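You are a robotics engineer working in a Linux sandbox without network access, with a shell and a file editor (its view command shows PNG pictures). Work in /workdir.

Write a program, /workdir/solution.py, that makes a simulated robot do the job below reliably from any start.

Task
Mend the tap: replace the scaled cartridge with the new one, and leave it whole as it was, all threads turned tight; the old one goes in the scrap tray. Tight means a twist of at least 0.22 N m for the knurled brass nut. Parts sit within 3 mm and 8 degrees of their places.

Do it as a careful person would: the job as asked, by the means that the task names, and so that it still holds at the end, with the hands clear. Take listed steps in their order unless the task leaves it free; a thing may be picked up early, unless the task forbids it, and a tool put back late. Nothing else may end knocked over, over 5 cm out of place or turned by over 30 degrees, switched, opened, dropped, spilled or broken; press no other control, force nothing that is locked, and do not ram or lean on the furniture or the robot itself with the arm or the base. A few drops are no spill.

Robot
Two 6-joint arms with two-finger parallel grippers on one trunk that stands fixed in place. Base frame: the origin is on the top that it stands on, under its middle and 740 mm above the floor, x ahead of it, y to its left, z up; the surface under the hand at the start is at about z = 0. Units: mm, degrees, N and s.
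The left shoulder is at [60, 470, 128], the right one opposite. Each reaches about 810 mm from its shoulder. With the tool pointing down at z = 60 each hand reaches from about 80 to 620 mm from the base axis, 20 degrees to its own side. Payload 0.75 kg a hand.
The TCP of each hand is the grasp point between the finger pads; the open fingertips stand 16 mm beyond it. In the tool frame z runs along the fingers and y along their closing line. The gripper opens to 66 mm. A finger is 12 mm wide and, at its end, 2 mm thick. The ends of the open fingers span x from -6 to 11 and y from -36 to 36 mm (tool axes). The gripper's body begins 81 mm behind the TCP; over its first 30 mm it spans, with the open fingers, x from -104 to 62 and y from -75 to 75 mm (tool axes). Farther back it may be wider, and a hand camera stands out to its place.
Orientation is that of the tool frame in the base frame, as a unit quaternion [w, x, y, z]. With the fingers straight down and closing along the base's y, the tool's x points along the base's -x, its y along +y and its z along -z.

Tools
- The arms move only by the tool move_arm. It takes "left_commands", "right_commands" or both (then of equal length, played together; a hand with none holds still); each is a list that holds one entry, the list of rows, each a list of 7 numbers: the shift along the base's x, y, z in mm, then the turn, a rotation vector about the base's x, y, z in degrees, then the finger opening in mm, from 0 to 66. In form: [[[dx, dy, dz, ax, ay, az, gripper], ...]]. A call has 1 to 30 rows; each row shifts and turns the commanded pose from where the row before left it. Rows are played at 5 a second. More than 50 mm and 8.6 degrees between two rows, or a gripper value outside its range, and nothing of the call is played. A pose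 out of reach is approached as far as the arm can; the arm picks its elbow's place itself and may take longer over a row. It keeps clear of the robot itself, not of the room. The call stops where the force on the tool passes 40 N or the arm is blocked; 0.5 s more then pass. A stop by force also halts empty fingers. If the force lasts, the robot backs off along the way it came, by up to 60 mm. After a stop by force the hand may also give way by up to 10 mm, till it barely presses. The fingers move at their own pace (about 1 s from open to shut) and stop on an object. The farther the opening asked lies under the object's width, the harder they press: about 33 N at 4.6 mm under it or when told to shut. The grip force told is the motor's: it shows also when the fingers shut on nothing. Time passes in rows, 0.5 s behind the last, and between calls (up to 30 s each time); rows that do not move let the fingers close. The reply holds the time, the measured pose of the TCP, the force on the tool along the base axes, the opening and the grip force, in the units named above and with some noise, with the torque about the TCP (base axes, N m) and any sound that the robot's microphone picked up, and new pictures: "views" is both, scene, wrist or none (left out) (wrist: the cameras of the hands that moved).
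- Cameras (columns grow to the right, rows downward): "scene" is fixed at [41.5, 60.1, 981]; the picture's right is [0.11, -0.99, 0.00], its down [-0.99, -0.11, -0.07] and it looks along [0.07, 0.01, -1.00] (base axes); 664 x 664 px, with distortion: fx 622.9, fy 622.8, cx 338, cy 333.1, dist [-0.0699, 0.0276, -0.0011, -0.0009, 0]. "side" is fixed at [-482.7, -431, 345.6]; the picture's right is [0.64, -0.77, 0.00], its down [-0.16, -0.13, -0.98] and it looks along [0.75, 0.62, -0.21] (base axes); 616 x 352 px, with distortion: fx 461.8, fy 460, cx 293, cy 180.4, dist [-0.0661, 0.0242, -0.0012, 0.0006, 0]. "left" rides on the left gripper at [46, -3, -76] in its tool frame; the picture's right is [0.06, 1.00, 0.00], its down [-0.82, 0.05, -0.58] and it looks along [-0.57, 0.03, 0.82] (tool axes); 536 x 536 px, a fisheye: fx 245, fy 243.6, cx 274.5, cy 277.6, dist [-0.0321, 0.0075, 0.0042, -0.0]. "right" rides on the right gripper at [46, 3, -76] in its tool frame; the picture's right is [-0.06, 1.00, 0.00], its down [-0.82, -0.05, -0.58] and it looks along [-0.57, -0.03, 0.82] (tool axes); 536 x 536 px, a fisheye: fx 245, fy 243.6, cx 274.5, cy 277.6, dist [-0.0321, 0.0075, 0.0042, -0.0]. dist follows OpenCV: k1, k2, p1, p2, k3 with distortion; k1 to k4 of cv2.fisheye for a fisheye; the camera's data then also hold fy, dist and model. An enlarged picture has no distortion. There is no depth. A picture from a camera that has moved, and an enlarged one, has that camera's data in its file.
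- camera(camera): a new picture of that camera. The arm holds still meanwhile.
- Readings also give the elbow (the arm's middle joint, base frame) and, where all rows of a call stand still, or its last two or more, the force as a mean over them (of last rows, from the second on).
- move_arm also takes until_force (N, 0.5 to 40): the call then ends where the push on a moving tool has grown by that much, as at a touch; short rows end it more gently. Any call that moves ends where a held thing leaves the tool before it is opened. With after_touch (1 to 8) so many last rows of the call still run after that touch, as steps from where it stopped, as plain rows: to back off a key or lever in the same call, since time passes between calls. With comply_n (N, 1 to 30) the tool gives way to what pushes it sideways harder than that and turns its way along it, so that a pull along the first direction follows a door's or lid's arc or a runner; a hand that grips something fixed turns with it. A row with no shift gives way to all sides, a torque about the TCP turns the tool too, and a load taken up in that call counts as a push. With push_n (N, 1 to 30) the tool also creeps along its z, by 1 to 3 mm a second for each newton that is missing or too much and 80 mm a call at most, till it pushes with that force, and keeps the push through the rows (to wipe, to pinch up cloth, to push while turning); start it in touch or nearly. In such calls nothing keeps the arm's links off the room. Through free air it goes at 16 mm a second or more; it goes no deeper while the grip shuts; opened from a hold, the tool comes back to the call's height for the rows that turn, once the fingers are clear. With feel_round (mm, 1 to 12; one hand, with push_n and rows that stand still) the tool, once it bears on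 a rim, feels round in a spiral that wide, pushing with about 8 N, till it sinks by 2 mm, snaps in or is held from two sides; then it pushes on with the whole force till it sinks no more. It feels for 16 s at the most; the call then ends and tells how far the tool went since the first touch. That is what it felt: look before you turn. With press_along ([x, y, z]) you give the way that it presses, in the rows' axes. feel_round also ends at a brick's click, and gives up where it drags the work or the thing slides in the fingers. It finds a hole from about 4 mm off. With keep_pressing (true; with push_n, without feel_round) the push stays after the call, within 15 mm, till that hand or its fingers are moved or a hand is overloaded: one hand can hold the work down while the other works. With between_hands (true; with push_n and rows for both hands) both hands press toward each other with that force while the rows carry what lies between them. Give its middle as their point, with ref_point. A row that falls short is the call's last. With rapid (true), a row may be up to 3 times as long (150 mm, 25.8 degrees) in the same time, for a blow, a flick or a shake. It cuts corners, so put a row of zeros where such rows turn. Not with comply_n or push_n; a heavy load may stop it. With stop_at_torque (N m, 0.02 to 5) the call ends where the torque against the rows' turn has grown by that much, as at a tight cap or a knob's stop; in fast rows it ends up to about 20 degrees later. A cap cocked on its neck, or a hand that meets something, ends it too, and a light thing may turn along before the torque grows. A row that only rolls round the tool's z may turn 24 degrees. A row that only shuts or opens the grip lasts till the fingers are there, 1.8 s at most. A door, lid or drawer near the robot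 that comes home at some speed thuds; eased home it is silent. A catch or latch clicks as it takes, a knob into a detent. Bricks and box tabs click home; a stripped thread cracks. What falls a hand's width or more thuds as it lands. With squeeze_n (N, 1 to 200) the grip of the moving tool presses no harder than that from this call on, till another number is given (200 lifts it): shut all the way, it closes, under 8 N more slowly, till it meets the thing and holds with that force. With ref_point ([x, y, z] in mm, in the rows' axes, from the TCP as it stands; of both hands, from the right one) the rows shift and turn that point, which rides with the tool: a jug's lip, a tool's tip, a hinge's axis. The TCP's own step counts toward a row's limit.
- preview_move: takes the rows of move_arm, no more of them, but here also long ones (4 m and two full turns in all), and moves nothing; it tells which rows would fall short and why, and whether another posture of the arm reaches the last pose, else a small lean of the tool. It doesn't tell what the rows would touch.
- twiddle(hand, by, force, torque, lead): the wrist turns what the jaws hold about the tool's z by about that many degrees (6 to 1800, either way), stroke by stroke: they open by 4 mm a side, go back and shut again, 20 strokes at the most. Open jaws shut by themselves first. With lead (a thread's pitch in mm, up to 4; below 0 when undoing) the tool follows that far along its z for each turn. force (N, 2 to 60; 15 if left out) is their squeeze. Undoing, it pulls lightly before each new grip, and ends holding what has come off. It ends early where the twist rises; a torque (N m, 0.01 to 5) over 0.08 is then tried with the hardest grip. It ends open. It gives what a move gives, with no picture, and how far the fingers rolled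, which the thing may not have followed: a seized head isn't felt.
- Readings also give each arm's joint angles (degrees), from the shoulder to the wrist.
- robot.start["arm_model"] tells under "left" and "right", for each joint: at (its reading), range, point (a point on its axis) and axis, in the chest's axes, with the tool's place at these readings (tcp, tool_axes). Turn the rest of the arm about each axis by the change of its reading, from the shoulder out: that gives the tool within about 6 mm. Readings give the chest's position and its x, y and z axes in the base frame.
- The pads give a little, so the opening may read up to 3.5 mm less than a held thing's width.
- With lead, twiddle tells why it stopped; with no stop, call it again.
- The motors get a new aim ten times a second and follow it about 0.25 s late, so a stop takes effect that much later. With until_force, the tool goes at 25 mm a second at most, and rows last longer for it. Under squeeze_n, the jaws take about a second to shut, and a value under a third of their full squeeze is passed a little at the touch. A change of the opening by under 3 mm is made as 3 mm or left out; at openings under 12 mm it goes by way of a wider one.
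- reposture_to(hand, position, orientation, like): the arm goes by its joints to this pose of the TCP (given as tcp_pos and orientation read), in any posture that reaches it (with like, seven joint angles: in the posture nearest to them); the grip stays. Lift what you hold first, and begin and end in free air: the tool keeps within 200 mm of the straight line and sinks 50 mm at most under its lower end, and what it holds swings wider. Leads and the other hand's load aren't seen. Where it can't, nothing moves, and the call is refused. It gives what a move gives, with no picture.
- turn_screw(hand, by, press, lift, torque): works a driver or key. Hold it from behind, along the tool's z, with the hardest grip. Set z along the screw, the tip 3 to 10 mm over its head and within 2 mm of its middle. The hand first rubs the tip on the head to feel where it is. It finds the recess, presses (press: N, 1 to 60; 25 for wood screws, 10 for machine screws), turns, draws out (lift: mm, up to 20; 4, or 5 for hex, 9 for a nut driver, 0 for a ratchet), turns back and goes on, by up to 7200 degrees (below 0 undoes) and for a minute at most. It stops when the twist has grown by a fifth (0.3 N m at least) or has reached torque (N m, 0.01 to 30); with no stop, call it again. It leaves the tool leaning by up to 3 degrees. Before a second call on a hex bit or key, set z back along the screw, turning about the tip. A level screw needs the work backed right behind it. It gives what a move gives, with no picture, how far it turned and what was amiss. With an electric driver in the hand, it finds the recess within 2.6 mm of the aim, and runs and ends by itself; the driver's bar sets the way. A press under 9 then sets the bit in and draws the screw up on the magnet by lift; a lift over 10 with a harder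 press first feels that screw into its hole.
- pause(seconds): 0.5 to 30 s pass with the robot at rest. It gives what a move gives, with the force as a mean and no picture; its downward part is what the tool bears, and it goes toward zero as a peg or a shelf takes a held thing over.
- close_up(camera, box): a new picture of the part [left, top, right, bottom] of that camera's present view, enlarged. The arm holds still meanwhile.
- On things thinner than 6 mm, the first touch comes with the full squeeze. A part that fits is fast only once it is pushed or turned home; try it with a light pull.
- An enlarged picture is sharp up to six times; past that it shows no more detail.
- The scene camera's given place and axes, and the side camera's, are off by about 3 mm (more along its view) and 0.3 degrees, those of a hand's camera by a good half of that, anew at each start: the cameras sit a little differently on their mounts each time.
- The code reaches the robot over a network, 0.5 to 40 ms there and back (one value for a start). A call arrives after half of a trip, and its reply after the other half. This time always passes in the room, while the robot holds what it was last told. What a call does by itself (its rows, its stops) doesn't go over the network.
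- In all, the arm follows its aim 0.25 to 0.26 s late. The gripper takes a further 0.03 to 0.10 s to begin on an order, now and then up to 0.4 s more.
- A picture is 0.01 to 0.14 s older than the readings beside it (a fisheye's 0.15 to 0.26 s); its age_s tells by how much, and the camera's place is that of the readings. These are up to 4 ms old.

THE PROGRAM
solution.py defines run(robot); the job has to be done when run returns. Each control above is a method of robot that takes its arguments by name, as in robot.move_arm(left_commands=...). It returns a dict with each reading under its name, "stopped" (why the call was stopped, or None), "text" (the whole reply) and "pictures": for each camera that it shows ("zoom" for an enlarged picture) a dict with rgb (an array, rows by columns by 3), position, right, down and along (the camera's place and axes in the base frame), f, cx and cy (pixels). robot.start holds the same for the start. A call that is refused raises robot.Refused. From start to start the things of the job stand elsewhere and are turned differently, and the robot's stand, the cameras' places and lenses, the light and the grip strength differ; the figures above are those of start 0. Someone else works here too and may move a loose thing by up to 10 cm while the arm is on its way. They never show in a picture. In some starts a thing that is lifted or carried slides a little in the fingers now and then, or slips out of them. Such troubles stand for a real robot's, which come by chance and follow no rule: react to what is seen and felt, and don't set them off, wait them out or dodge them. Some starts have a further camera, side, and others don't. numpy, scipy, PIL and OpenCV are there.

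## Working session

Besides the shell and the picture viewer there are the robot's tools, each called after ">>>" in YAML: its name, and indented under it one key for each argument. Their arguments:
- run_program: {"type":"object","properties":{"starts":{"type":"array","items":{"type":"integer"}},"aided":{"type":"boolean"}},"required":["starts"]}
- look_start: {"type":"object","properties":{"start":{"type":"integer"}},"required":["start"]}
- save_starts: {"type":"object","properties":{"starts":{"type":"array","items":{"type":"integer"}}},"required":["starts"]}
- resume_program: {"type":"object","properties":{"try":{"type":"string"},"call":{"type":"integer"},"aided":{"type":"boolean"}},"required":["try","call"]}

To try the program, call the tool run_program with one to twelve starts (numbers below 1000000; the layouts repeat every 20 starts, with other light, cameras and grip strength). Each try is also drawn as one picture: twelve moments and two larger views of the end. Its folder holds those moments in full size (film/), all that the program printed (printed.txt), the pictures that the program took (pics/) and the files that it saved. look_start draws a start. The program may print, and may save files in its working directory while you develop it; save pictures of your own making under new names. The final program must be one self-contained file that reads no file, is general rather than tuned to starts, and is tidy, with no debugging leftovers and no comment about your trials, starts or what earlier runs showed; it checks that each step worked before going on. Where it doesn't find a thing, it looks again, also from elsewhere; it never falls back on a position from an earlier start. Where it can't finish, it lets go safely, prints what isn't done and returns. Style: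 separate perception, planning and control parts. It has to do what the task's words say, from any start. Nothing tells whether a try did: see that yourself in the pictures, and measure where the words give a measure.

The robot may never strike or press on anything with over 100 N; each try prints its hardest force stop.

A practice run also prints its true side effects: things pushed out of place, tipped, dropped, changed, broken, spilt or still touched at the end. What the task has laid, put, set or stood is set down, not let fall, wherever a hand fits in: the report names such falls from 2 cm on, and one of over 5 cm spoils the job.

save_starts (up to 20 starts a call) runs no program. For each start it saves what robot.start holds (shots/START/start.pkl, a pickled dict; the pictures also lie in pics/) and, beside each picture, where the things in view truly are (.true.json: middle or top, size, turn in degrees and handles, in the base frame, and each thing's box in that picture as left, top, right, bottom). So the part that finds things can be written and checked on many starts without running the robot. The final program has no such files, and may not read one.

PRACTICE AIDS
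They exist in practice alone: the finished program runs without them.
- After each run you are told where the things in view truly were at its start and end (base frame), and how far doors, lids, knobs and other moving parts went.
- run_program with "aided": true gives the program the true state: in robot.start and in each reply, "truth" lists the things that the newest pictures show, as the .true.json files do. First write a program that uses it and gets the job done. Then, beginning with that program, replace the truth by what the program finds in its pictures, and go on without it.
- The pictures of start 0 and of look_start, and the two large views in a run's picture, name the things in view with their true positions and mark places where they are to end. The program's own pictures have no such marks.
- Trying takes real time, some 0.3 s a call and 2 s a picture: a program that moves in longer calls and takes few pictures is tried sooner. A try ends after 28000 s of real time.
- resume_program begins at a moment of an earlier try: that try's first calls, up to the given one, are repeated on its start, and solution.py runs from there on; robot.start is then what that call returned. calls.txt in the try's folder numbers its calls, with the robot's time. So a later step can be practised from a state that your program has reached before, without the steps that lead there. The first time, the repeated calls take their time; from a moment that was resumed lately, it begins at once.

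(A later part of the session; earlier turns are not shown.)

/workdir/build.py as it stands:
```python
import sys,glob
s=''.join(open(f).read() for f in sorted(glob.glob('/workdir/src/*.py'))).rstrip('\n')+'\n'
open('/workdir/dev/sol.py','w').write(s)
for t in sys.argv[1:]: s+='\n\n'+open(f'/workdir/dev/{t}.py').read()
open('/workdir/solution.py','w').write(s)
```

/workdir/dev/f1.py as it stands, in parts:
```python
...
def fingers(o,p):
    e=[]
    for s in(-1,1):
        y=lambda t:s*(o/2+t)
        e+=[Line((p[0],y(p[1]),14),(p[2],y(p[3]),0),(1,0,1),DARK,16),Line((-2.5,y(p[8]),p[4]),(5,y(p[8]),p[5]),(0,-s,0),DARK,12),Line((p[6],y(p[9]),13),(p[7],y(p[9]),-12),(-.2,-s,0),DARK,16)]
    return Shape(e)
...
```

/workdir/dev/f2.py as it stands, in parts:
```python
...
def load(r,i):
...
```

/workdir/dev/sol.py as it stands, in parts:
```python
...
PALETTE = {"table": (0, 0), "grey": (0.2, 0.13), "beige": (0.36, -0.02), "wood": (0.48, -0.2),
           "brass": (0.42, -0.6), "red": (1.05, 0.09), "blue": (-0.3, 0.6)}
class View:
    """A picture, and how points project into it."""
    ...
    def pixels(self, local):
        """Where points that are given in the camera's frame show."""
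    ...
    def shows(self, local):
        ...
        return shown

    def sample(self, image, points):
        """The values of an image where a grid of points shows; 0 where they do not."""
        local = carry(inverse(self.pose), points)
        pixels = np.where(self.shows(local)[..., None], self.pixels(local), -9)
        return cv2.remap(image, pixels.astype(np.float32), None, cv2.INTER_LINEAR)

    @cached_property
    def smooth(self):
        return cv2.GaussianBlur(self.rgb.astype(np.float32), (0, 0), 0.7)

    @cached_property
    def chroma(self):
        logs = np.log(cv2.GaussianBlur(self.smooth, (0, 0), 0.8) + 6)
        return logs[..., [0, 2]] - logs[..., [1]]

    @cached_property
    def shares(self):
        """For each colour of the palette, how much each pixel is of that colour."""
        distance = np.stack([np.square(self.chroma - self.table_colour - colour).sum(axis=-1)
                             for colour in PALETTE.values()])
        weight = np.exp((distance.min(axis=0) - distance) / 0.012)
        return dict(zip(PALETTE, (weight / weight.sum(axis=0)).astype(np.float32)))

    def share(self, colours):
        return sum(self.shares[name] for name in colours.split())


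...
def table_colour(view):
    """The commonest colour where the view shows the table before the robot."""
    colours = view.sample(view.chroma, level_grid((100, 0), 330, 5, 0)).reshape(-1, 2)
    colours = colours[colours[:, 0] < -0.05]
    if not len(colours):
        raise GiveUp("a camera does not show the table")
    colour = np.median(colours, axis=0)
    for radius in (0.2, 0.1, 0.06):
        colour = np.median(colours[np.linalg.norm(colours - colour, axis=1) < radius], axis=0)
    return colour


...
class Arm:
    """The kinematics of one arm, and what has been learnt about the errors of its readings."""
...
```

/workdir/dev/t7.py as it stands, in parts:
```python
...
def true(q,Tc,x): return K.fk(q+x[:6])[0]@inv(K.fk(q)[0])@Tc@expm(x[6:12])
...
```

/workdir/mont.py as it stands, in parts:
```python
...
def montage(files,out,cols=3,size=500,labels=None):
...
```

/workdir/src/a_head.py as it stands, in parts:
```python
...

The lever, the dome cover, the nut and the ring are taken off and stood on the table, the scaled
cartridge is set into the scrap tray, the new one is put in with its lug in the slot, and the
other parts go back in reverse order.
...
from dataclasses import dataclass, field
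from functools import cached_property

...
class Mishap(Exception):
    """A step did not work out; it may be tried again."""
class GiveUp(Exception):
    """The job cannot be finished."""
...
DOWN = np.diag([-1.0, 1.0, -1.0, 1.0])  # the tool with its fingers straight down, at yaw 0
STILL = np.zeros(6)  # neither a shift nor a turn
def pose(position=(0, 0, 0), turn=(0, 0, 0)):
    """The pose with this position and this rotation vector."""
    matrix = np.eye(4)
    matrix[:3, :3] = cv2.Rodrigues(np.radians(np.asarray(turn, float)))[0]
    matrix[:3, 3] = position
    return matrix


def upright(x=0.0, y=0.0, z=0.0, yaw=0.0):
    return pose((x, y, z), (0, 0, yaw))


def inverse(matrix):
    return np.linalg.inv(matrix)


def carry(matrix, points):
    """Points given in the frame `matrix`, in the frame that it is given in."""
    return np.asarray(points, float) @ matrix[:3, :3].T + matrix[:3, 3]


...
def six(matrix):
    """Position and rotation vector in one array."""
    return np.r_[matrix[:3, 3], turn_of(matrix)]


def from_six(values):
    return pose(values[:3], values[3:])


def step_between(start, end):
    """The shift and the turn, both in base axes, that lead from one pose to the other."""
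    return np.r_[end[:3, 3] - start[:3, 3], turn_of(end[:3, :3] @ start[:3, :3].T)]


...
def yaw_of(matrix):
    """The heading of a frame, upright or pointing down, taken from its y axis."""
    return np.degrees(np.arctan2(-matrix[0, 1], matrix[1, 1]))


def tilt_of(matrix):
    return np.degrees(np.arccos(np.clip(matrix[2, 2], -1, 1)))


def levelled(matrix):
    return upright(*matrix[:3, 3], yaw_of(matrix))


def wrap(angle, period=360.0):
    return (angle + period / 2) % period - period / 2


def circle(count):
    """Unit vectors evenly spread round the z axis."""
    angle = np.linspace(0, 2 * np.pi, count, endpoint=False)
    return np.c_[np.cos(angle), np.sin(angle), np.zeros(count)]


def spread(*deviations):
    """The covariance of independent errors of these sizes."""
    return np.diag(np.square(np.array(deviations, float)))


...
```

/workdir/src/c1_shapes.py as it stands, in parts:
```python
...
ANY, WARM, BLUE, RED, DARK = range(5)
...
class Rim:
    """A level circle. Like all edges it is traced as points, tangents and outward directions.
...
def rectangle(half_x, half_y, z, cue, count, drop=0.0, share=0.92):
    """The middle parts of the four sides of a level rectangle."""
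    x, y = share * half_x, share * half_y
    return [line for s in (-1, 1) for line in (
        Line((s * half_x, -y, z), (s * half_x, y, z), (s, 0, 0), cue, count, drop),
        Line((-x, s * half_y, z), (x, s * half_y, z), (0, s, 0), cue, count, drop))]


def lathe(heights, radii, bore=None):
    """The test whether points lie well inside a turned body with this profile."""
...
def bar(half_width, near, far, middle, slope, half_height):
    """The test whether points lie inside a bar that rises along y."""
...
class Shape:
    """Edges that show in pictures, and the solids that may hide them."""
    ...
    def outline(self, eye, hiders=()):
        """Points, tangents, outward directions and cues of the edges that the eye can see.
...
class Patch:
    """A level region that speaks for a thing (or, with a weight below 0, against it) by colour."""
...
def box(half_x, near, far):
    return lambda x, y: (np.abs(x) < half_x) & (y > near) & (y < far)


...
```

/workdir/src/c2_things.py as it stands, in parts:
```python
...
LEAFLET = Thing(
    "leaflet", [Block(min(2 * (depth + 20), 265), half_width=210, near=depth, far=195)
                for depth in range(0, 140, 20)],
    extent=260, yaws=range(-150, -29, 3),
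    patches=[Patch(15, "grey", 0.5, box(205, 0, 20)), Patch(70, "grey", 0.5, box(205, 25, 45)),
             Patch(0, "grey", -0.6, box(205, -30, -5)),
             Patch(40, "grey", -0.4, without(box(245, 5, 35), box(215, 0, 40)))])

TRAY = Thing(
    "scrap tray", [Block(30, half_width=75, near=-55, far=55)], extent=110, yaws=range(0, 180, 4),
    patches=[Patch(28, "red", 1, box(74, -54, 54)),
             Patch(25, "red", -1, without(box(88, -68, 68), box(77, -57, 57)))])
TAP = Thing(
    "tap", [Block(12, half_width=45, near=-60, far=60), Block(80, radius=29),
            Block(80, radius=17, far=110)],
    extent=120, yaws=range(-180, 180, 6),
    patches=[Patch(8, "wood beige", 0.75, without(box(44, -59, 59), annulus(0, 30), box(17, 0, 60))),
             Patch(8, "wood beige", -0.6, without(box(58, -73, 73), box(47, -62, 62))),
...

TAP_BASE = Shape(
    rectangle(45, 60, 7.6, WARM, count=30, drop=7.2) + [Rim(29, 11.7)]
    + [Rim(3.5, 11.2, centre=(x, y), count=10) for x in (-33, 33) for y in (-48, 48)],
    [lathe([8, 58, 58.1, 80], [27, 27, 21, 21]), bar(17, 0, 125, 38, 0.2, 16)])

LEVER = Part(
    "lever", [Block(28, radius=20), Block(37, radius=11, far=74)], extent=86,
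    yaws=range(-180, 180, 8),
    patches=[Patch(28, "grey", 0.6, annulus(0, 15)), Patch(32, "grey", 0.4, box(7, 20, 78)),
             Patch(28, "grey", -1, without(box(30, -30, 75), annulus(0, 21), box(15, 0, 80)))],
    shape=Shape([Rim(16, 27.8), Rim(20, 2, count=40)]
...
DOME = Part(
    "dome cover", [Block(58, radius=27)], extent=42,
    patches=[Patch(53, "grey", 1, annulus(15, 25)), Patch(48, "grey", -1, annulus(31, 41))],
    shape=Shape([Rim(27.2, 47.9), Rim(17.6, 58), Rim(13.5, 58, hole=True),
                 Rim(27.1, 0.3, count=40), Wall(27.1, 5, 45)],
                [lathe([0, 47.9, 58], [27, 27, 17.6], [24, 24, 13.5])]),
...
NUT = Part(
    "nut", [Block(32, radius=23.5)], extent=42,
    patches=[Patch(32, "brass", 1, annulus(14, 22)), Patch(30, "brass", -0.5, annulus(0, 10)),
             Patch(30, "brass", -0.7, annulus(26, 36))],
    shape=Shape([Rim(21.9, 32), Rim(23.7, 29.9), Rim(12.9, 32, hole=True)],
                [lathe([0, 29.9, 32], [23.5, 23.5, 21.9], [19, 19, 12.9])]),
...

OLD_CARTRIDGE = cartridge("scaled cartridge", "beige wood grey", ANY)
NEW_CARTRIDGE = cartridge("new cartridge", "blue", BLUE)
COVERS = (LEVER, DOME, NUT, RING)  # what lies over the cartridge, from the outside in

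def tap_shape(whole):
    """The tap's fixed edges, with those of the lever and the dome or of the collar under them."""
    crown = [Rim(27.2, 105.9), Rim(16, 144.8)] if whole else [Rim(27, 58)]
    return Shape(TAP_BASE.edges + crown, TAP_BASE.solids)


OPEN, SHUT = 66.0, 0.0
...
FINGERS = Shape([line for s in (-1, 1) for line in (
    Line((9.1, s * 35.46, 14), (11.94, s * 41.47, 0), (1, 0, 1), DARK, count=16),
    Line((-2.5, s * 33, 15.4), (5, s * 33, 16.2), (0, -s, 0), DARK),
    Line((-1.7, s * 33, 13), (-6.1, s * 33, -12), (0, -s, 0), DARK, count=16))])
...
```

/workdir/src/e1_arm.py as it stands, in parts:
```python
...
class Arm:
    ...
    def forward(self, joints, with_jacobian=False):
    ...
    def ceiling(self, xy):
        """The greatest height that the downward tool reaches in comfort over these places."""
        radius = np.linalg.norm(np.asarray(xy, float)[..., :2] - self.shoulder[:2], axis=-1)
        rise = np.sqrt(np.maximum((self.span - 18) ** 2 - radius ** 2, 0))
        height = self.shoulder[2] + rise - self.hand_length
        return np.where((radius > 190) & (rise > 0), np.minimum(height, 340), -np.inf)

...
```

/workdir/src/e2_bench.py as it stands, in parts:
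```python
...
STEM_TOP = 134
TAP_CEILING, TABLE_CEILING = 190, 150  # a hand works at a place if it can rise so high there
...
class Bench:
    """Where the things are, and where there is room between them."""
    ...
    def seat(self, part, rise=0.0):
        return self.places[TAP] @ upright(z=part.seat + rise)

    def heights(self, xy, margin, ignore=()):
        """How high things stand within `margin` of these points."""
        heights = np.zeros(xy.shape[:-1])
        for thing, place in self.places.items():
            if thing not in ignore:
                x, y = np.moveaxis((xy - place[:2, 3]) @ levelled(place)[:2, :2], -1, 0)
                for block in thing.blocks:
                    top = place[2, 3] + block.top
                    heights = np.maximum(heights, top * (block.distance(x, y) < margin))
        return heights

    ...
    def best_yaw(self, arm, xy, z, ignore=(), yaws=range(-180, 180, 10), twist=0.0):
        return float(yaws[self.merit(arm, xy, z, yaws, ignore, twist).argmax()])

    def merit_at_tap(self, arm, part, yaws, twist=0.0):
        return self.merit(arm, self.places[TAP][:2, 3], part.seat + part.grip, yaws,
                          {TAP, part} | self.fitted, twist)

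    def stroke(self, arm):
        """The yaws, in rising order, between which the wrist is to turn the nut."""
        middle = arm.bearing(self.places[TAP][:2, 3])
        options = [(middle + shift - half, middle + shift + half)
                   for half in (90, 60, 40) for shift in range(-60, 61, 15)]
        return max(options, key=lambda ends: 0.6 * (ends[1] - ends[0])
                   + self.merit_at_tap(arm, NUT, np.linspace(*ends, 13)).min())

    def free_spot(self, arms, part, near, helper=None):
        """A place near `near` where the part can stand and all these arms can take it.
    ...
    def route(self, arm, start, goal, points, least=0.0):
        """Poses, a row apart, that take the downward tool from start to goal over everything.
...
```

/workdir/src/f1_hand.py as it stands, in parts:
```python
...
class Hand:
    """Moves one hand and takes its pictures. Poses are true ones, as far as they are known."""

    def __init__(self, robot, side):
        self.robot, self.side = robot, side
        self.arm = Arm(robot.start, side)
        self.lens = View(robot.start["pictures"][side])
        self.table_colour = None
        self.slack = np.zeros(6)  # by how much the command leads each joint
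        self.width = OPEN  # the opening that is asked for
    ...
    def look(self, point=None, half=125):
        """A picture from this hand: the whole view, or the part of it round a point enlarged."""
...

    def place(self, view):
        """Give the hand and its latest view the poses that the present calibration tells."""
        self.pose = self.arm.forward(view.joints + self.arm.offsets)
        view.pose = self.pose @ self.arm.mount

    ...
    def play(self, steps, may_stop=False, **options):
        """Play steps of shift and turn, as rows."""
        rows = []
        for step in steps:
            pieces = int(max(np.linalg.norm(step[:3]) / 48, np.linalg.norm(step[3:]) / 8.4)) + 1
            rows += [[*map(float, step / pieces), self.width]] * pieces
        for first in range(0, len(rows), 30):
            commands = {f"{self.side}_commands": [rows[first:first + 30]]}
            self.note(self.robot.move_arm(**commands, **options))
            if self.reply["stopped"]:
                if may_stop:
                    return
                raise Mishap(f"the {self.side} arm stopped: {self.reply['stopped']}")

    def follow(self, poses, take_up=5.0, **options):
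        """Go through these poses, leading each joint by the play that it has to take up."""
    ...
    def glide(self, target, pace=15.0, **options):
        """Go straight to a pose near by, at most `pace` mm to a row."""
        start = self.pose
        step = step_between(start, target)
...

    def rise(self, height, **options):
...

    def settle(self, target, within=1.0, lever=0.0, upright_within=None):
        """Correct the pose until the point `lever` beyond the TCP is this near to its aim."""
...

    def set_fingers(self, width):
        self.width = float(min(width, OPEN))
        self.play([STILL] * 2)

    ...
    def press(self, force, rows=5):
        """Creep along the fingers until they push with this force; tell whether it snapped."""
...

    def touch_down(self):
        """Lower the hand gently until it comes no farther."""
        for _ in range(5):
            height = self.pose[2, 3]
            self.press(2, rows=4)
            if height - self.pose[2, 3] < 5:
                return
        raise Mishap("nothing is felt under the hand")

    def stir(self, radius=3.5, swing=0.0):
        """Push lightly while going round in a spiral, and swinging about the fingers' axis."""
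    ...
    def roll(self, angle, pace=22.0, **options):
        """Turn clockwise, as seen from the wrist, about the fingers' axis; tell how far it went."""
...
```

```bash
cd /workdir; cat > src/g_job.py <<'E'
# ======================================================================================
# The job
# ======================================================================================

ATTEMPTS = 6
PITCH = 1.33  # of the nut's thread
TIGHT = 0.45  # N m as read, which takes in the friction of the wrist
FOUND, AGREED = 0.45, 0.5  # the least score of a search and the least support of a match


class Job:
    def __init__(self, robot):
        self.robot = robot
        self.hands = [Hand(robot, side) for side in ("left", "right")]
        self.bench = Bench()
        self.worker = None  # the hand that works on the tap
        self.busy = None  # the hand that is out over the bench
        self.tap_deviations = (4, 4, 5)

    def steps(self):
        yield "find the things", self.survey
        for part in COVERS:
            yield f"take off the {part.name}", partial(self.take_off, part)
        yield "put the scaled cartridge into the scrap tray", self.scrap
        for part in (NEW_CARTRIDGE, *COVERS[::-1]):
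            yield f"fit the {part.name}", partial(self.put_on, part)
        yield "move the hands clear", partial(self.use, None)

    def attempt(self, step):
        for _ in range(ATTEMPTS):
            try:
                return step()
            except Mishap as mishap:
                print(f"  {mishap}")
                self.let_go()
        raise GiveUp("it failed again and again")

    # Getting about

    @staticmethod
    def home(hand):
        return upright(*hand.arm.shoulder[:2] + [210, 0], 320) @ DOWN

    def use(self, hand):
        """Make room for this hand by sending the other one home."""
        if self.busy not in (None, hand):
            self.travel(self.busy, self.home(self.busy), least=200)
        self.busy = hand

    def travel(self, hand, goal, least=0.0):
        hand.follow(self.bench.route(hand.arm, hand.pose, goal, hand.underside, least))

    def reaches(self, hand, place):
        at_tap = np.linalg.norm(place[:2, 3] - self.bench.places[TAP][:2, 3]) < 30
        return hand.arm.ceiling(place[:2, 3]) >= (TAP_CEILING if at_tap else TABLE_CEILING)

    def hands_for(self, *places):
        """The hands that can work at all these places, the one that is out already first."""
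        able = [hand for hand in self.hands if all(self.reaches(hand, place) for place in places)]
        return sorted(able, key=lambda hand: hand is not self.busy)

    # Finding things

    def look_at_scene(self):
        view = View(self.robot.camera(camera="scene")["pictures"]["scene"])
        view.table_colour = self.bench.scene.table_colour if self.bench.scene else table_colour(view)
        return view

    def spot(self, view, thing, centre=(180, 0), reach=420):
        """Search a view for a thing that stands on the table; note its place if it is there."""
        bench = self.bench
        others = {thing} | bench.fitted
        score, place = search(view, thing, np.array(centre), reach,
                              allowed=lambda xy: bench.heights(xy, 5, others) == 0)
        if score > FOUND:
            bench.places[thing] = place
        return score > FOUND

    def hunt(self, thing):
        """Look for a thing with the hands' cameras, from one place after another."""
        for hand in self.hands:
            self.use(hand)
            for goal in self.bench.lookouts(hand.arm):
                self.travel(hand, goal, least=goal[2, 3])
                if self.spot(hand.look(), thing):
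                    return
        raise GiveUp(f"the {thing.name} is nowhere to be seen")

    def refresh(self):
        """See from above whether the loose things are still where they were."""
        view, bench = self.look_at_scene(), self.bench
        for thing in (TRAY, NEW_CARTRIDGE):
            if thing in bench.places and thing not in bench.fitted:
                self.spot(view, thing, bench.places[thing][:2, 3], 130)

    def survey(self):
        bench = self.bench
        for hand in self.hands:
            hand.glide(self.home(hand), pace=30)
            hand.table_colour = table_colour(hand.look())
        bench.scene = self.look_at_scene()
        self.spot(bench.scene, LEAFLET, (480, 150), 330)
        missing = [thing for thing in (TAP, TRAY, NEW_CARTRIDGE)
                   if not self.spot(bench.scene, thing)]
        if TAP in missing:
            self.tap_deviations = (25, 25, 10)
        for thing in missing:
            self.hunt(thing)
        for part in (*COVERS, OLD_CARTRIDGE):
            bench.fit(part)
        tap = bench.places[TAP]
        self.worker = max(self.hands, key=lambda hand: hand.arm.ceiling(tap[:2, 3]) + hand.arm.shoulder[1] / 50)
        self.calibrate(self.worker)

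    def calibrate(self, hand):
        """Learn the errors of an arm's readings by looking at the tap from several places."""
        bench, arm = self.bench, hand.arm
        self.use(hand)
        expected = bench.places[TAP]
        for goal in bench.tap_lookouts(arm):
            self.travel(hand, goal, least=goal[2, 3])
            if arm.mount is arm.given_mount:
                hand.measure_mount()
            guess, covariance = bench.places[TAP], spread(3, 3, 3, 0.7, 0.7, 1)
            if not arm.sightings:
                score, guess = search(hand.look(), TAP, guess[:2, 3], 80)
                if score < FOUND:
                    continue
            view = hand.look(guess[:3, 3] + [0, 0, 50])
            if not arm.sightings:
                board = match(view, BOARD, guess, spread(3, 3, 10, 3, 3, 4), bench.on_tap())
                guess = board.pose
            self.sight_tap(hand, view, guess, covariance, expected)
        if not arm.sightings:
            raise Mishap("the tap cannot be made out")
        self.tap_deviations = (0.01, 0.01, 0.01)

    def sight_tap(self, hand, view, guess, covariance, expected):
        bench = self.bench
        hiders = bench.on_tap() + ([(hand.load.shape, hand.pose @ hand.held)] if hand.load else [])
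        seen = match(view, tap_shape(bench.fitted), guess, covariance, hiders)
        if seen.support > AGREED:
            bench.move_tap(hand.arm.calibrate(view, seen, expected, self.tap_deviations))
            hand.place(view)

    def hover(self, part, yaw):
        """The pose from which a hand looks down on a part."""
        bench = self.bench
        place = bench.places[part]
        top = max(place[2, 3] + part.height, STEM_TOP if part in bench.fitted else 0)
        return upright(*place[:2, 3], top + 34, yaw) @ DOWN

    def see(self, hand, part, guess, covariance):
        view = hand.look(carry(guess, [0, 0, part.height / 2]))
        return match(view, part.shape, guess, covariance, self.bench.on_tap(but=part))

    def see_on_table(self, hand, part):
        """Measure where a part stands, with the hand over its last known place."""
        bench = self.bench
        view = hand.look(carry(bench.places[part], [0, 0, part.height / 2]))
        score, guess = search(view, part, bench.places[part][:2, 3], 25)
        if score > FOUND:
            if part is not LEVER:
                guess = upright(*guess[:3, 3], yaw_of(bench.places[part]))
            seen = match(view, part.shape, guess, spread(2, 2, 3, 0.5, 0.5, 5))
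            if seen.support > AGREED:
                bench.places[part] = levelled(seen.pose)
                return view
        if not (self.spot(hand.look(), part, bench.places[part][:2, 3], 160)
                or self.spot(self.look_at_scene(), part)):
            self.hunt(part)
        raise Mishap(f"the {part.name} is not where it was")

    def read_lug(self, hand):
        """Find how the new cartridge is turned, looking from several sides if need be."""
        bench, part = self.bench, NEW_CARTRIDGE
        for twist in (0, 110, -110, 50, -50):
            xy = bench.places[part][:2, 3]
            yaw = bench.best_yaw(hand.arm, xy, part.height + 34, {part}, twist=twist)
            self.travel(hand, self.hover(part, yaw), least=120)
            view = self.see_on_table(hand, part)
            heading, clearness = find_lug(view, bench.places[part])
            if clearness > 0.4:
                bench.places[part] = upright(*bench.places[part][:3, 3], heading)
                return
        raise Mishap("the lug of the new cartridge does not show")

    def see_load(self, hand):
        """Measure how the part lies in the fingers."""
        part = hand.load
        guess = hand.pose @ hand.held
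        view = hand.look(carry(guess, [0, 0, part.height / 2]))
        # The part may shift along the pads and swing about the line between them.
        into_part = np.zeros((6, 6))
        to_part = inverse(hand.held)
        for column, unit in enumerate(np.eye(6)):
            into_part[:, column] = six(to_part @ from_six(unit * 0.01) @ hand.held) * 100
        covariance = into_part @ spread(2.5, 1, 3, 1, 4, 2) @ into_part.T
        seen = match(view, part.shape, hand.pose @ hand.held, covariance)
        if seen.support < AGREED:
            raise Mishap(f"the {part.name} does not lie in the fingers as it should")
        held = inverse(hand.pose) @ seen.pose
        hand.held = held
        return view

    # Picking up and setting down

    def grip_yaw(self, hand, part, for_tap):
        bench, place = self.bench, self.bench.places[part]
        turns = np.array(part.grip_yaws or range(-180, 180, 10), float)
        yaws = yaw_of(place) + turns
        if part in bench.fitted:
            merit = bench.merit_at_tap(hand.arm, part, yaws)
        else:
            merit = bench.merit(hand.arm, place[:2, 3], part.grip, yaws, {part})
            if for_tap and part.grip_yaws:
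                merit += bench.merit_at_tap(hand.arm, part, yaw_of(bench.places[TAP]) + turns)
        return yaws[merit.argmax()]

    def pick(self, hand, part, for_tap=False):
        """Take a part from the tap or from the table, and lift it clear."""
        bench = self.bench
        self.use(hand)
        if not hand.arm.sightings:
            self.calibrate(hand)
        fitted = part in bench.fitted
        if part is NEW_CARTRIDGE and not fitted:
            self.read_lug(hand)
        screwed = fitted and part is NUT
        yaw = bench.stroke(hand.arm)[0] if screwed else self.grip_yaw(hand, part, for_tap)
        hand.width = min(part.width + 24, OPEN)
        self.travel(hand, self.hover(part, yaw), least=120)
        if fitted:
            seen = self.see(hand, part, bench.places[part], spread(1.5, 1.5, 2, 0.3, 0.3, 2))
            if seen.support < AGREED:
                raise Mishap(f"the {part.name} does not show on the tap")
            bench.places[part] = levelled(seen.pose)
        else:
            self.see_on_table(hand, part)
        place = bench.places[part]
        if part.grip_yaws:
            yaw += wrap(yaw_of(place) - yaw, 90)
        goal = upright(*place[:2, 3], place[2, 3] + part.grip, yaw) @ DOWN
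        hand.settle(self.hover(part, yaw), within=2.5)
        hand.glide(upright(z=3) @ goal, pace=10)
        hand.settle(goal, within=1.2, upright_within=1.0)
        self.take_hold(hand, part)
        hand.load, hand.held = part, inverse(goal) @ place
        if screwed:
            self.unscrew(hand, goal)
        clear = 0 if not fitted else 80 if part is OLD_CARTRIDGE else STEM_TOP
        lifted = goal.copy()
        lifted[2, 3] = clear + 14 + part.grip
        hand.glide(lifted, pace=8)
        self.check_hold(hand, part)
        bench.take(part)

    def take_hold(self, hand, part):
        hand.set_fingers(SHUT)
        self.check_hold(hand, part)

    @staticmethod
    def check_hold(hand, part):
        if abs(hand.opening - part.width) > 3:
            raise Mishap(f"the {part.name} is not between the fingers")

    def release(self, hand, part):
        hand.play([np.array([0, 0, 2.5, 0, 0, 0])])
        hand.set_fingers(part.width + 20)
        hand.load = None

    def set_down(self, hand, xy, floor=0.0):
        """Stand the part that the hand holds at this place."""
        bench, part = self.bench, hand.load
        yaw = yaw_of(hand.pose)
        self.see_load(hand)
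        goal = upright(*xy, floor, yaw + wrap(yaw_of(hand.pose @ hand.held) - yaw)) @ inverse(hand.held)
        hand.glide(upright(z=6) @ goal, pace=10)
        hand.touch_down()
        place = levelled(hand.pose @ hand.held)
        bench.places[part] = upright(*place[:2, 3], floor, yaw_of(place))
        self.release(hand, part)
        hand.glide(self.hover(part, yaw_of(hand.pose)))

    def park(self, hand, near, others=()):
        bench, part = self.bench, hand.load
        self.refresh()
        helpers = [other.arm for other in self.hands if other is not hand and not others]
        xy = bench.free_spot([hand.arm, *[other.arm for other in others]], part, near, *helpers)
        twist = hand.arm.twist(hand.pose[:2, 3], yaw_of(hand.pose))
        yaw = bench.best_yaw(hand.arm, xy, part.grip, twist=twist)
        self.travel(hand, upright(*xy, part.grip + 22, yaw) @ DOWN)
        self.set_down(hand, xy)
        self.see_on_table(hand, part)

    def fetch(self, part, goal, for_tap=False):
        """Get a part into a hand that reaches the goal, by way of the table if need be."""
        place = self.bench.places[part]
        takers, givers = self.hands_for(goal), self.hands_for(place)
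        if not (takers and givers):
            raise GiveUp(f"the {part.name} or the place for it is out of reach")
        if not self.hands_for(place, goal):
            self.pick(givers[0], part)
            self.park(givers[0], (place[:2, 3] + goal[:2, 3]) / 2, takers[:1])
        hand = self.hands_for(self.bench.places[part], goal)[0]
        self.pick(hand, part, for_tap)
        return hand

    def let_go(self):
        raise GiveUp("stop")

    # The nut

    def regrip(self, hand, yaw):
        """Open the fingers round the nut, turn the wrist to this yaw and take hold again."""
        hand.set_fingers(NUT.width + 12)
        arm, xy = hand.arm, hand.pose[:2, 3]
        hand.roll(arm.twist(xy, yaw_of(hand.pose)) - arm.twist(xy, yaw))
        hand.settle(upright(*self.bench.seat(NUT, NUT.proud / 2 + NUT.grip)[:3, 3], yaw) @ DOWN,
                    within=1.3)
        self.take_hold(hand, NUT)

    def unscrew(self, hand, goal):
        bench = self.bench
        low, high = bench.stroke(hand.arm)
        to_go = 360 * (NUT.seat + NUT.proud - bench.places[NUT][2, 3]) / PITCH
        for stroke in range(16):
            if stroke:
                self.regrip(hand, low)
            to_go -= hand.roll(low - high)
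            if to_go < -60:
                height = hand.pose[2, 3]
                hand.rise(10, pace=4)
                if hand.pose[2, 3] - height > 6:
                    goal[:] = upright(*goal[:3, 3], yaw_of(hand.pose)) @ DOWN
                    return
                hand.rise(-8, take_up=0)
        raise Mishap("the nut does not come off")

    def screw(self, hand):
        low, high = self.bench.stroke(hand.arm)
        hand.roll(min(high - low, 150), pace=15, push_n=3)
        for _ in range(24):
            self.regrip(hand, high)
            hand.roll(high - low, pace=10, stop_at_torque=0.15)
            if hand.reply["stopped"]:
                self.regrip(hand, high)
                for _ in range(20):
                    hand.play([np.r_[0, 0, 0, 3 * hand.roll_axis], STILL, STILL])
                    if -hand.torque > TIGHT:
                        return
        raise Mishap("the nut does not come tight")

    # The steps

    def take_off(self, part):
        if part in self.bench.fitted:
            self.pick(self.worker, part)
            self.park(self.worker, self.bench.places[TAP][:2, 3])

    def scrap(self):
        bench, part = self.bench, OLD_CARTRIDGE
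        self.refresh()
        hand = self.fetch(part, bench.places[TRAY])
        for _ in range(3):
            xy = bench.places[TRAY][:2, 3]
            yaw = bench.best_yaw(hand.arm, xy, part.grip, {TRAY})
            self.travel(hand, upright(*xy, part.grip + 50, yaw) @ DOWN)
            if self.spot(hand.look(), TRAY, xy, 130) and np.linalg.norm(bench.places[TRAY][:2, 3] - xy) < 15:
                break
        self.set_down(hand, bench.places[TRAY][:2, 3], floor=4)

    def put_on(self, part):
        bench = self.bench
        hand = self.fetch(part, bench.places[TAP], for_tap=True)
        tap = bench.places[TAP]
        if part.grip_yaws:
            yaw = yaw_of(tap) - yaw_of(hand.pose @ hand.held) + yaw_of(hand.pose)
        elif part is NUT:
            yaw = bench.stroke(hand.arm)[1]
        else:
            yaws = np.arange(-180, 180, 10.0)
            yaw = yaws[bench.merit_at_tap(hand.arm, part, yaws).argmax()]
        clear = 80 if part is NEW_CARTRIDGE else STEM_TOP
        self.travel(hand, upright(*tap[:2, 3], clear + 14 + part.grip, yaw) @ DOWN)
        view = self.see_load(hand)
        self.sight_tap(hand, view, tap, spread(1, 1, 1.5, 0.3, 0.3, 0.5), tap)
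        turn = 0 if part.grip_yaws else yaw_of(hand.pose @ hand.held) - yaw_of(tap)
        goal = bench.seat(part) @ upright(yaw=turn) @ inverse(hand.held)
        hand.settle(upright(z=clear + 10 - part.seat) @ goal, within=1.5, lever=part.grip)
        hand.glide(upright(z=part.entry + 5) @ goal, pace=6)
        hand.settle(upright(z=part.entry + 4) @ goal, within=0.8, lever=part.grip)
        for attempt in range(5):
            if attempt:
                hand.stir(swing=8 if part.grip_yaws and attempt > 1 else 0)
            hand.touch_down()
            if (hand.pose @ hand.held)[2, 3] < part.seat + part.proud + 1.5:
                break
        else:
            raise Mishap(f"the {part.name} does not go in")
        if part is NUT:
            self.screw(hand)
        elif part.proud:
            any(hand.press(force) for force in (8, 14, 19, 24, 29))
            hand.press(1)
        self.release(hand, part)
        bench.fit(part)
        hand.glide(self.hover(part, yaw_of(hand.pose)))
        seen = self.see(hand, part, bench.places[part], spread(1.5, 1.5, 2, 0.3, 0.3, 3))
        print("  sits", six(inverse(bench.seat(part)) @ seen.pose), seen.support)


def run(robot):
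    job = Job(robot)
    steps = list(job.steps())
    for index, (name, step) in enumerate(steps):
        print(name)
        try:
            job.attempt(step)
        except (GiveUp, robot.Refused) as reason:
            print(f"Stopped: {reason}. Not done: {'; '.join(name for name, _ in steps[index:])}.")
            return
    print("The tap is mended.")
E
python - <<'E'
import re
def sub(f,a,b):
    s=open(f).read(); assert a in s,(f,a); open(f,'w').write(s.replace(a,b,1))
sub('/workdir/src/a_head.py','import cached_property','import cached_property, partial')
sub('/workdir/src/c2_things.py','''TAP_BASE = Shape(
    rectangle(45, 60, 7.6, WARM, count=30, drop=7.2) + [Rim(29, 11.7)]
    + [Rim(3.5, 11.2, centre=(x, y), count=10) for x in (-33, 33) for y in (-48, 48)],
    [lathe([8, 58, 58.1, 80], [27, 27, 21, 21]), bar(17, 0, 125, 38, 0.2, 16)])
''','''BOARD = Shape(rectangle(45, 60, 7.6, WARM, count=30, drop=7.2),
              [lathe([8, 58, 58.1, 80], [27, 27, 21, 21]), bar(17, 0, 125, 38, 0.2, 16)])
''')
sub('/workdir/src/c2_things.py','''def tap_shape(whole):
    """The tap's fixed edges, with those of the lever and the dome or of the collar under them."""
    crown = [Rim(27.2, 105.9), Rim(16, 144.8)] if whole else [Rim(27, 58)]
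    return Shape(TAP_BASE.edges + crown, TAP_BASE.solids)
''','''def tap_shape(fitted):
    """The edges of the tap and its board while these parts are on it."""
    screws = [Rim(3.5, 11.2, centre=(x, y), count=10) for x in (-33, 33) for y in (-48, 48)]
    crown = [Rim(27.2, 105.9) if DOME in fitted else Rim(27, 58)]
    if LEVER in fitted:
        crown.append(Rim(16, 144.8))
    return Shape([*BOARD.edges, *screws, Rim(29, 11.7), *crown], BOARD.solids)
''')
sub('/workdir/src/e2_bench.py','''    def heights(self''','''    def fit(self, part):
        self.fitted.add(part)
        self.places[part] = self.seat(part)

    def take(self, part):
        self.fitted.discard(part)
        self.places.pop(part, None)

    def move_tap(self, place):
        change = place @ inverse(self.places[TAP])
        for thing in self.fitted | {TAP}:
            self.places[thing] = change @ self.places[thing]

    def on_tap(self, but=None):
        """The shapes of the parts on the tap, with their poses."""
        return [(part.shape, self.places[part]) for part in self.fitted - {but}]

    def heights(self''')
sub('/workdir/src/e2_bench.py','''    def stroke(self''','''    def lookouts(self, arm):
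        """Poses from which a hand's camera surveys its side of the bench."""
        side = np.sign(arm.shoulder[1])
        for x, y, yaw in ((170, 170, -60), (270, 90, -90), (110, 130, -120), (230, 260, 20)):
            xy = (x, side * y)
            yield upright(*xy, min(arm.ceiling(xy), 270), side * yaw) @ DOWN

    def tap_lookouts(self, arm):
        """Poses from which a hand's camera sees the tap: from before it, then from over it."""
        tap = self.places[TAP][:2, 3]
        toward = (arm.shoulder[:2] - tap) / np.linalg.norm(arm.shoulder[:2] - tap)
        views = [(130, 250, 0), (190, 190, 0)]
        if arm.ceiling(tap) >= TAP_CEILING:
            views += [(10, 196, 70), (10, 196, -70)]
        for distance, z, twist in views:
            xy = tap + distance * toward
            z = min(z, arm.ceiling(xy))
            yield upright(*xy, z, self.best_yaw(arm, xy, z, self.fitted, twist=twist)) @ DOWN

    def stroke(self''')
sub('/workdir/src/f1_hand.py','''    def place(self, view):''','''    def measure_mount(self):
        """Find where the camera sits on the hand from where it sees the open fingers."""
        view = self.look(self.pose[:3, 3])
        view.pose, view.blind = self.arm.given_mount, []
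        seen = match(view, FINGERS, np.eye(4), spread(2, 2, 3, 0.15, 0.15, 0.15))
        if seen.support > 0.7:
            self.arm.mount = self.arm.finger_mount = inverse(seen.pose) @ view.pose

    def place(self, view):''')
E
cat > dev/dbg.py <<'E'
import pickle as _pk, os as _os, time as _time, sys as _sys
np.set_printoptions(precision=1,suppress=True,linewidth=170)
_N={}; _LOG=[]; _ST={'robot':None,'truth':None,'t':0,'calls':0,'n':0}
for _k,_v in list(globals().items()):
    if isinstance(_v,Part): _N[id(_v.shape)]=_v.name
    elif isinstance(_v,Shape): _N[id(_v)]=_k
def _overlay(view,shape,placed,hid,txt):
    im=(255*(view.rgb[...,::-1]/255.)**.8).astype(np.uint8).copy()
    if shape is not None and placed is not None:
        tc=inverse(view.pose)@placed; P=shape.outline(inverse(tc)[:3,3],[(o,inverse(w)@placed) for o,w in hid])[0]; L=carry(tc,P); L=L[view.shows(L)]
        for u in view.pixels(L): cv2.circle(im,tuple(np.round(u*8).astype(int).tolist()),9,(255,0,255),-1,cv2.LINE_AA,3)
    elif placed is not None:
        u=view.pixels(carry(inverse(view.pose),placed[:3,3])); cv2.circle(im,tuple(np.clip(u,-999,999).astype(int).tolist()),8,(255,0,255),1)
    cv2.putText(im,txt,(4,40),0,.7,(0,255,255),2); _os.makedirs('dbg',exist_ok=True); cv2.imwrite(f"dbg/{_ST['n']:03d}.jpg",im); _ST['n']+=1
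def _vd(view): return dict(rgb=cv2.imencode('.png',view.rgb)[1],**{k:v for k,v in view.__dict__.items() if k not in('rgb','smooth','chroma','shares')})
def _tr(name):
    key={'new cartridge':'cartridge','scaled cartridge':'scaled','dome cover':'dome'}.get(name,name)
    for t in _ST['truth'] or []:
        if 'centre' in t and (t['name']==key if key=='cartridge' else key in t['name'] and key!='tap'): return f" true {t['centre'][:2]} z{t['foot_top_z'][0]} y{t['yaw']} t{t['tilt']}"
    return ''
def _p(M): return f"{M[:3,3]} y{yaw_of(M):.1f} t{tilt_of(M):.1f}"
_match=match
def match(view,shape,guess,cov,hiders=()):
    m=_match(view,shape,guess,cov,hiders); name=_N.get(id(shape),'tap')
    print(f"   #{_ST['n']} t{_ST['t']:.0f} match {name} s{m.support:.2f} {_p(m.pose)} d{six(inverse(guess)@m.pose)}{_tr(name)}")
    _LOG.append(dict(n=_ST['n'],kind='match',name=name,view=_vd(view),guess=guess,cov=cov,pose=m.pose,support=m.support,hiders=[(_N.get(id(s)),p) for s,p in hiders],truth=_ST['truth'],by=_sys._getframe(1).f_code.co_name))
    _overlay(view,shape,m.pose,hiders,f"{name} {m.support:.2f}"); return m
_search=search
def search(view,thing,centre,reach,*a,**k):
    s,p=_search(view,thing,centre,reach,*a,**k)
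    print(f"   #{_ST['n']} t{_ST['t']:.0f} search {thing.name} ({view.lens},{reach}) s{s:.2f} {p is not None and _p(p)}{_tr(thing.name)}")
    _LOG.append(dict(n=_ST['n'],kind='search',name=thing.name,view=_vd(view),centre=centre,reach=reach,pose=p,score=s,truth=_ST['truth']))
    _overlay(view,None,p,(),f"{thing.name} {s:.2f}"); return s,p
_lug=find_lug
def find_lug(view,placed):
    r=_lug(view,placed); print(f"   lug {r[0]:.0f} clear {r[1]:.2f}{_tr('new cartridge')}"); return r
_cal=Arm.calibrate
def _calibrate(self,view,seen,tap,dev):
    p=_cal(self,view,seen,tap,dev); r,into,w=self.sightings[-1]
    res=[carry(into@inverse(self.forward(r+self.offsets)@self.mount)@p,[0,0,110])-[0,0,110] for r,into,w in self.sightings]
    print('   cal',self.offsets,six(inverse(self.given_mount)@self.finger_mount)[:3],six(inverse(self.finger_mount)@self.mount)[:3],_p(p),'res',res[-1],f'{np.abs(res).max():.1f}'); return p
Arm.calibrate=_calibrate
def _wrap(cls,name):
    f=getattr(cls,name)
    def g(self,*a,**k):
        c=_ST['calls']
        try: return f(self,*a,**k)
        finally:
            ex=f" under {(self.pose@self.held)[:3,3]}" if self.load else ''
            if name=='settle': ex=f" miss {step_between(self.pose,a[0])}"
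            print(f"    c{_ST['calls']} {name}{[round(float(x),1) for x in a if np.isscalar(x)] or ''} x{_ST['calls']-c} {self.pose[:3,3]} y{yaw_of(self.pose):.0f} o{self.opening} M{-self.torque:.2f}{ex}")
    setattr(cls,name,g)
for _n in('settle','touch_down','stir','roll','set_fingers'): _wrap(Hand,_n)
class _Robot:
    def __init__(s,r): s.r=r; s.start=r.start; s.Refused=r.Refused
    def __getattr__(s,n):
        def f(**k):
            rep=getattr(s.r,n)(**k); _ST['calls']+=1; _ST['t']=rep.get('time',_ST['t'])
            if rep.get('pictures'): _ST['truth']=rep.get('truth')
            if rep.get('stopped') or rep.get('heard'): print(f"    c{_ST['calls']} t{_ST['t']} !! {rep.get('stopped')} / {rep.get('heard')}",{a:b for a,b in k.items() if 'commands' not in a})
            return rep
        return f
_run=run
def run(robot):
    out=_sys.stdout; _sys.stdout=open('log.txt','w',buffering=1)
    try: _run(_Robot(robot))
    except Exception:
        import traceback; traceback.print_exc(file=_sys.stdout)
    finally:
        _sys.stdout=out; _pk.dump(_LOG,open('log.pkl','wb'))
        L=open('log.txt').read().splitlines(); S=[l for l in L if not l.startswith('   ') and (l.startswith(' ') or not l.startswith(('take','fit','put','find','move')))]
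        print('\n'.join(S[-12:]))
E
cat > dev/sheet.py <<'E'
import sys,glob,os; sys.path.insert(0,'/workdir'); import mont
d=glob.glob(f'/workdir/runs/{sys.argv[1]}*')[0]; n=[]
for a in sys.argv[4:]:
    n+=list(range(int(a.split('-')[0]),int(a.split('-')[-1])+1))
f=[f'{d}/dbg/{i:03d}.jpg' for i in n]; f=[x for x in f if os.path.exists(x)]
if os.path.exists('/workdir/view/b.png'): os.remove('/workdir/view/b.png')
mont.montage(f,'/workdir/view/b.png',int(sys.argv[2]),int(sys.argv[3]))
E
python build.py dbg; cd dev; cat > f3.py <<'E'
from tools import *
import time
for S in range(20):
    st=pickle.load(open(f'../shots/{S}/start.pkl','rb')); v=View(st['pictures']['scene']); v.table_colour=table_colour(v)
    T={x['name']:x for x in json.load(open(f'../shots/{S}/pics/000_scene.true.json'))['things']}
    b=Bench(); out=[]; t0=time.time()
    for th,nm,c,r in((LEAFLET,'tap leaflet',(480,150),330),(TAP,'chrome dome cover',(180,0),420),(TRAY,'scrap tray',(180,0),420),(NEW_CARTRIDGE,'cartridge',(180,0),420)):
        s,p=search(v,th,np.array(c),r,allowed=lambda xy:b.heights(xy,5)==0)
        if s>FOUND: b.places[th]=p
        t=T[nm]; tr=np.array((t.get('centre') or t['top'])[:2]); q=carry(p,[0,96 if th is LEAFLET else 0,0])[:2]
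        out.append(f"{th.name[:4]} {s:.2f} {q-tr} {wrap(yaw_of(p)-t['yaw'],180) if th is not TAP else yaw_of(p):.0f}")
    print(S,*out,f'{time.time()-t0:.1f}s',sep=' | ')
E
python f3.py
```

```text
0 | leaf 0.92 [-5.85 -2.35] 1 | tap 0.90 [-1.  2.] -0 | scra 0.97 [0.67 3.33] 2 | new  0.80 [0.  4.4] -81 | 1.7s
1 | leaf 0.94 [-8.53 -2.03] -0 | tap 0.82 [-9.  0.] -0 | scra 0.99 [-5.33  1.33] -1 | new  0.88 [-6.6 -0.8] -18 | 2.2s
2 | leaf 0.66 [-2.18  0.32] 3 | tap 0.75 [1. 2.] -0 | scra 0.98 [5.33 0.67] -1 | new  0.76 [1.2 0.2] 86 | 2.5s
3 | leaf 0.81 [-2.7 -2. ] 0 | tap 0.87 [-1.  0.] -0 | scra 0.98 [ 2.67 -0.33] -1 | new  0.78 [-0.6 -3.2] -65 | 2.3s
4 | leaf 0.76 [6.87 1.02] -4 | tap 0.75 [3. 2.] -0 | scra 0.97 [5.67 5.33] 0 | new  0.82 [3.6 5. ] -35 | 1.8s
5 | leaf 0.82 [ 9.47 -4.37] 3 | tap 0.78 [ 5. -8.] -0 | scra 0.76 [ 4.67 -8.  ] 1 | new  0.83 [ 5.  -8.8] 45 | 1.9s
6 | leaf 0.93 [-3.04 -0.26] 0 | tap 0.78 [-1.  0.] -0 | scra 0.98 [2.   0.67] 1 | new  0.79 [-0.4  1. ] -52 | 1.9s
7 | leaf 0.72 [0.3 0. ] 0 | tap 0.76 [-1. -4.] -0 | scra 0.99 [0. 0.] 0 | new  0.74 [ 0. -2.] -36 | 2.6s
8 | leaf 0.78 [11.67 14.33] 0 | tap 0.78 [5. 8.] -0 | scra 0.98 [8.33 8.33] 1 | new  0.84 [3.  8.6] -63 | 2.5s
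9 | leaf 0.63 [-103.52 -344.02] -3 | tap 0.77 [  1. -12.] -0 | scra 0.81 [-0.33 -7.33] 1 | new  0.79 [  2.4 -11.6] -7 | 2.2s
10 | leaf 0.93 [-0.67 -8.33] 0 | tap 0.80 [-3. -8.] -0 | scra 0.98 [-2. -5.] -1 | new  0.80 [-4.4 -8.2] -23 | 1.9s
11 | leaf 0.93 [7.48 2.02] 1 | tap 0.81 [ 1. -2.] -0 | scra 0.97 [ 3.   -1.67] -1 | new  0.80 [ 4.2 -1.8] -13 | 1.9s
12 | leaf 0.94 [ -5.19 -10.37] -1 | tap 0.80 [-7. -4.] -0 | scra 0.71 [-5.33 -3.67] 0 | new  0.85 [-7. -2.] -34 | 2.1s
13 | leaf 0.62 [-59.15 -30.71] 33 | tap 0.67 [ 1. -4.] -0 | scra 0.84 [ 2.   -2.33] 0 | new  0.81 [ 3.2 -3.2] 9 | 2.1s
14 | leaf 0.74 [360.     9.33] -2 | tap 0.72 [-3. -4.] -0 | scra 0.98 [-3.    0.67] -1 | new  0.82 [-4.8  0.8] -26 | 2.0s
15 | leaf 0.78 [0.33 1.67] -1 | tap 0.76 [-1. -2.] -0 | scra 0.99 [ 3. -3.] 1 | new  0.87 [ 2.6 -2.6] 21 | 2.4s
16 | leaf 0.72 [-1.13  1.69] -1 | tap 0.83 [-3. -2.] -0 | scra 0.98 [1. 3.] 1 | new  0.85 [-3.6  0.8] 69 | 2.0s
17 | leaf 0.94 [ 5.14 11.37] 1 | tap 0.68 [3. 4.] -0 | scra 0.98 [2. 5.] -2 | new  0.78 [2. 8.] 55 | 1.9s
18 | leaf 0.60 [-109.38   58.4 ] 9 | tap 0.67 [-5.  6.] -0 | scra 0.97 [ 0.33 10.33] -1 | new  0.77 [-1.8  5.8] 81 | 2.0s
19 | leaf 0.76 [-0.03 -7.33] 0 | tap 0.81 [-1. -4.] -0 | scra 0.96 [1.33 2.33] 1 | new  0.81 [ 1.2 -2.8] -45 | 1.7s
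```

```bash
cd /workdir; cat > dev/ed.py <<'E'
import glob
def sub(a,b,n=1):
    hits=[f for f in sorted(glob.glob('/workdir/src/*.py')) if a in open(f).read()]
    assert len(hits)==1,(hits,a); s=open(hits[0]).read(); assert n==0 or s.count(a)==n,(s.count(a),a); open(hits[0],'w').write(s.replace(a,b))
def redo(start,end,new):
    """replace from `start` up to (not including) the next `end`"""
    hits=[f for f in sorted(glob.glob('/workdir/src/*.py')) if start in open(f).read()]
    assert len(hits)==1,(hits,start); s=open(hits[0]).read(); assert s.count(start)==1,start; i=s.index(start); j=s.index(end,i+len(start)) if end else len(s); open(hits[0],'w').write(s[:i]+new+s[j:])
E
cd dev; python - <<'E'
from ed import *
redo('    @cached_property\n    def chroma','    def share(self','''    @cached_property
    def chroma(self):
        """Each pixel's colour as in the palette, and the logarithm of its brightness."""
        red, green, blue = cv2.split(np.log(cv2.GaussianBlur(self.smooth, (0, 0), 0.8) + 6))
        return np.dstack([red - green, blue - green, green])

    @cached_property
    def shares(self):
        """For each colour of the palette, and for white, how much each pixel is of that colour."""
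        chroma = self.chroma - self.table_colour
        distance = np.stack([np.square(chroma[..., :2] - colour).sum(axis=-1)
                             for colour in PALETTE.values()])
        weight = np.exp((distance.min(axis=0) - distance) / 0.012)
        shares = dict(zip(PALETTE, weight / weight.sum(axis=0)))
        shares["white"] = shares["grey"] * np.clip((chroma[..., 2] + 0.7) / 0.3, 0, 1)
        return shares

''')
sub('return sum(self.shares[name] for name in colours.split())','return sum(self.shares[name] for name in colours.split()).astype(np.float32)')
sub('330, 5, 0)).reshape(-1, 2)','330, 5, 0)).reshape(-1, 3)')
sub('''        colour = np.median(colours[np.linalg.norm(colours - colour, axis=1) < radius], axis=0)
''','''        distance = np.linalg.norm((colours - colour)[:, :2], axis=1)
        colour = np.median(colours[distance <= max(radius, distance.min())], axis=0)
''')
sub('''[Patch(15, "grey", 0.5, box(205, 0, 20)), Patch(70, "grey", 0.5, box(205, 25, 45)),
             Patch(0, "grey", -0.6, box(205, -30, -5)),
             Patch(40, "grey", -0.4,''','''[Patch(15, "white", 0.5, box(205, 0, 20)), Patch(70, "white", 0.5, box(205, 25, 45)),
             Patch(0, "white", -0.6, box(205, -30, -5)),
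             Patch(40, "white", -0.4,''')
sub('self.tap_deviations = (4, 4, 5)','self.tap_deviations = (7, 7, 5)')
E
cd ..; python build.py dbg
```

```text
(no output)
```

>>> run_program:
  starts: [4]
  aided: true

```text
start 4: the program ran to its end; ended at 176 s after 122 calls; force stops 0; side effects: tap cartridge old is still touched; tap ring is still touched; picture: runs/024_start4/film.png
truly, at the start (base frame, mm): cartridge middle [280.0, -47.0, 43.0], turned -145.0 degrees; chrome dome cover middle [221.0, 50.0, 87.0], turned -180.0 degrees; chrome tap lever middle [221.0, 82.0, 135.0], turned -180.0 degrees; scrap tray top [211.0, -273.0, 4.0], turned -92.0 degrees; tap leaflet middle [439.0, 258.0, 133.0], turned -83.0 degrees; scrap tray middle [211.0, -273.0, 15.0], turned -92.0 degrees
truly, at the end (base frame, mm): cartridge middle [280.0, -47.0, 43.0], turned -145.0 degrees; red clamp ring middle [35.0, 194.0, 46.0], turned -171.0 degrees; knurled brass nut middle [136.0, -59.0, 16.0], turned -21.0 degrees; chrome dome cover middle [235.0, 273.0, 29.0], turned -160.0 degrees; chrome tap lever middle [119.0, 203.0, 18.0], turned 106.0 degrees; scaled cartridge middle [36.0, 193.0, 43.0], turned -169.0 degrees; scrap tray top [211.0, -273.0, 4.0], turned -92.0 degrees; scrap tray middle [211.0, -273.0, 15.0], turned -92.0 degrees; tap leaflet middle [439.0, 258.0, 133.0], turned -83.0 degrees
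  the ring does not lie in the fingers as it should
Stopped: stop. Not done: take off the ring; put the scaled cartridge into the scrap tray; fit the new cartridge; fit the ring; fit the nut; fit the dome cover; fit the lever; move the hands clear.
```

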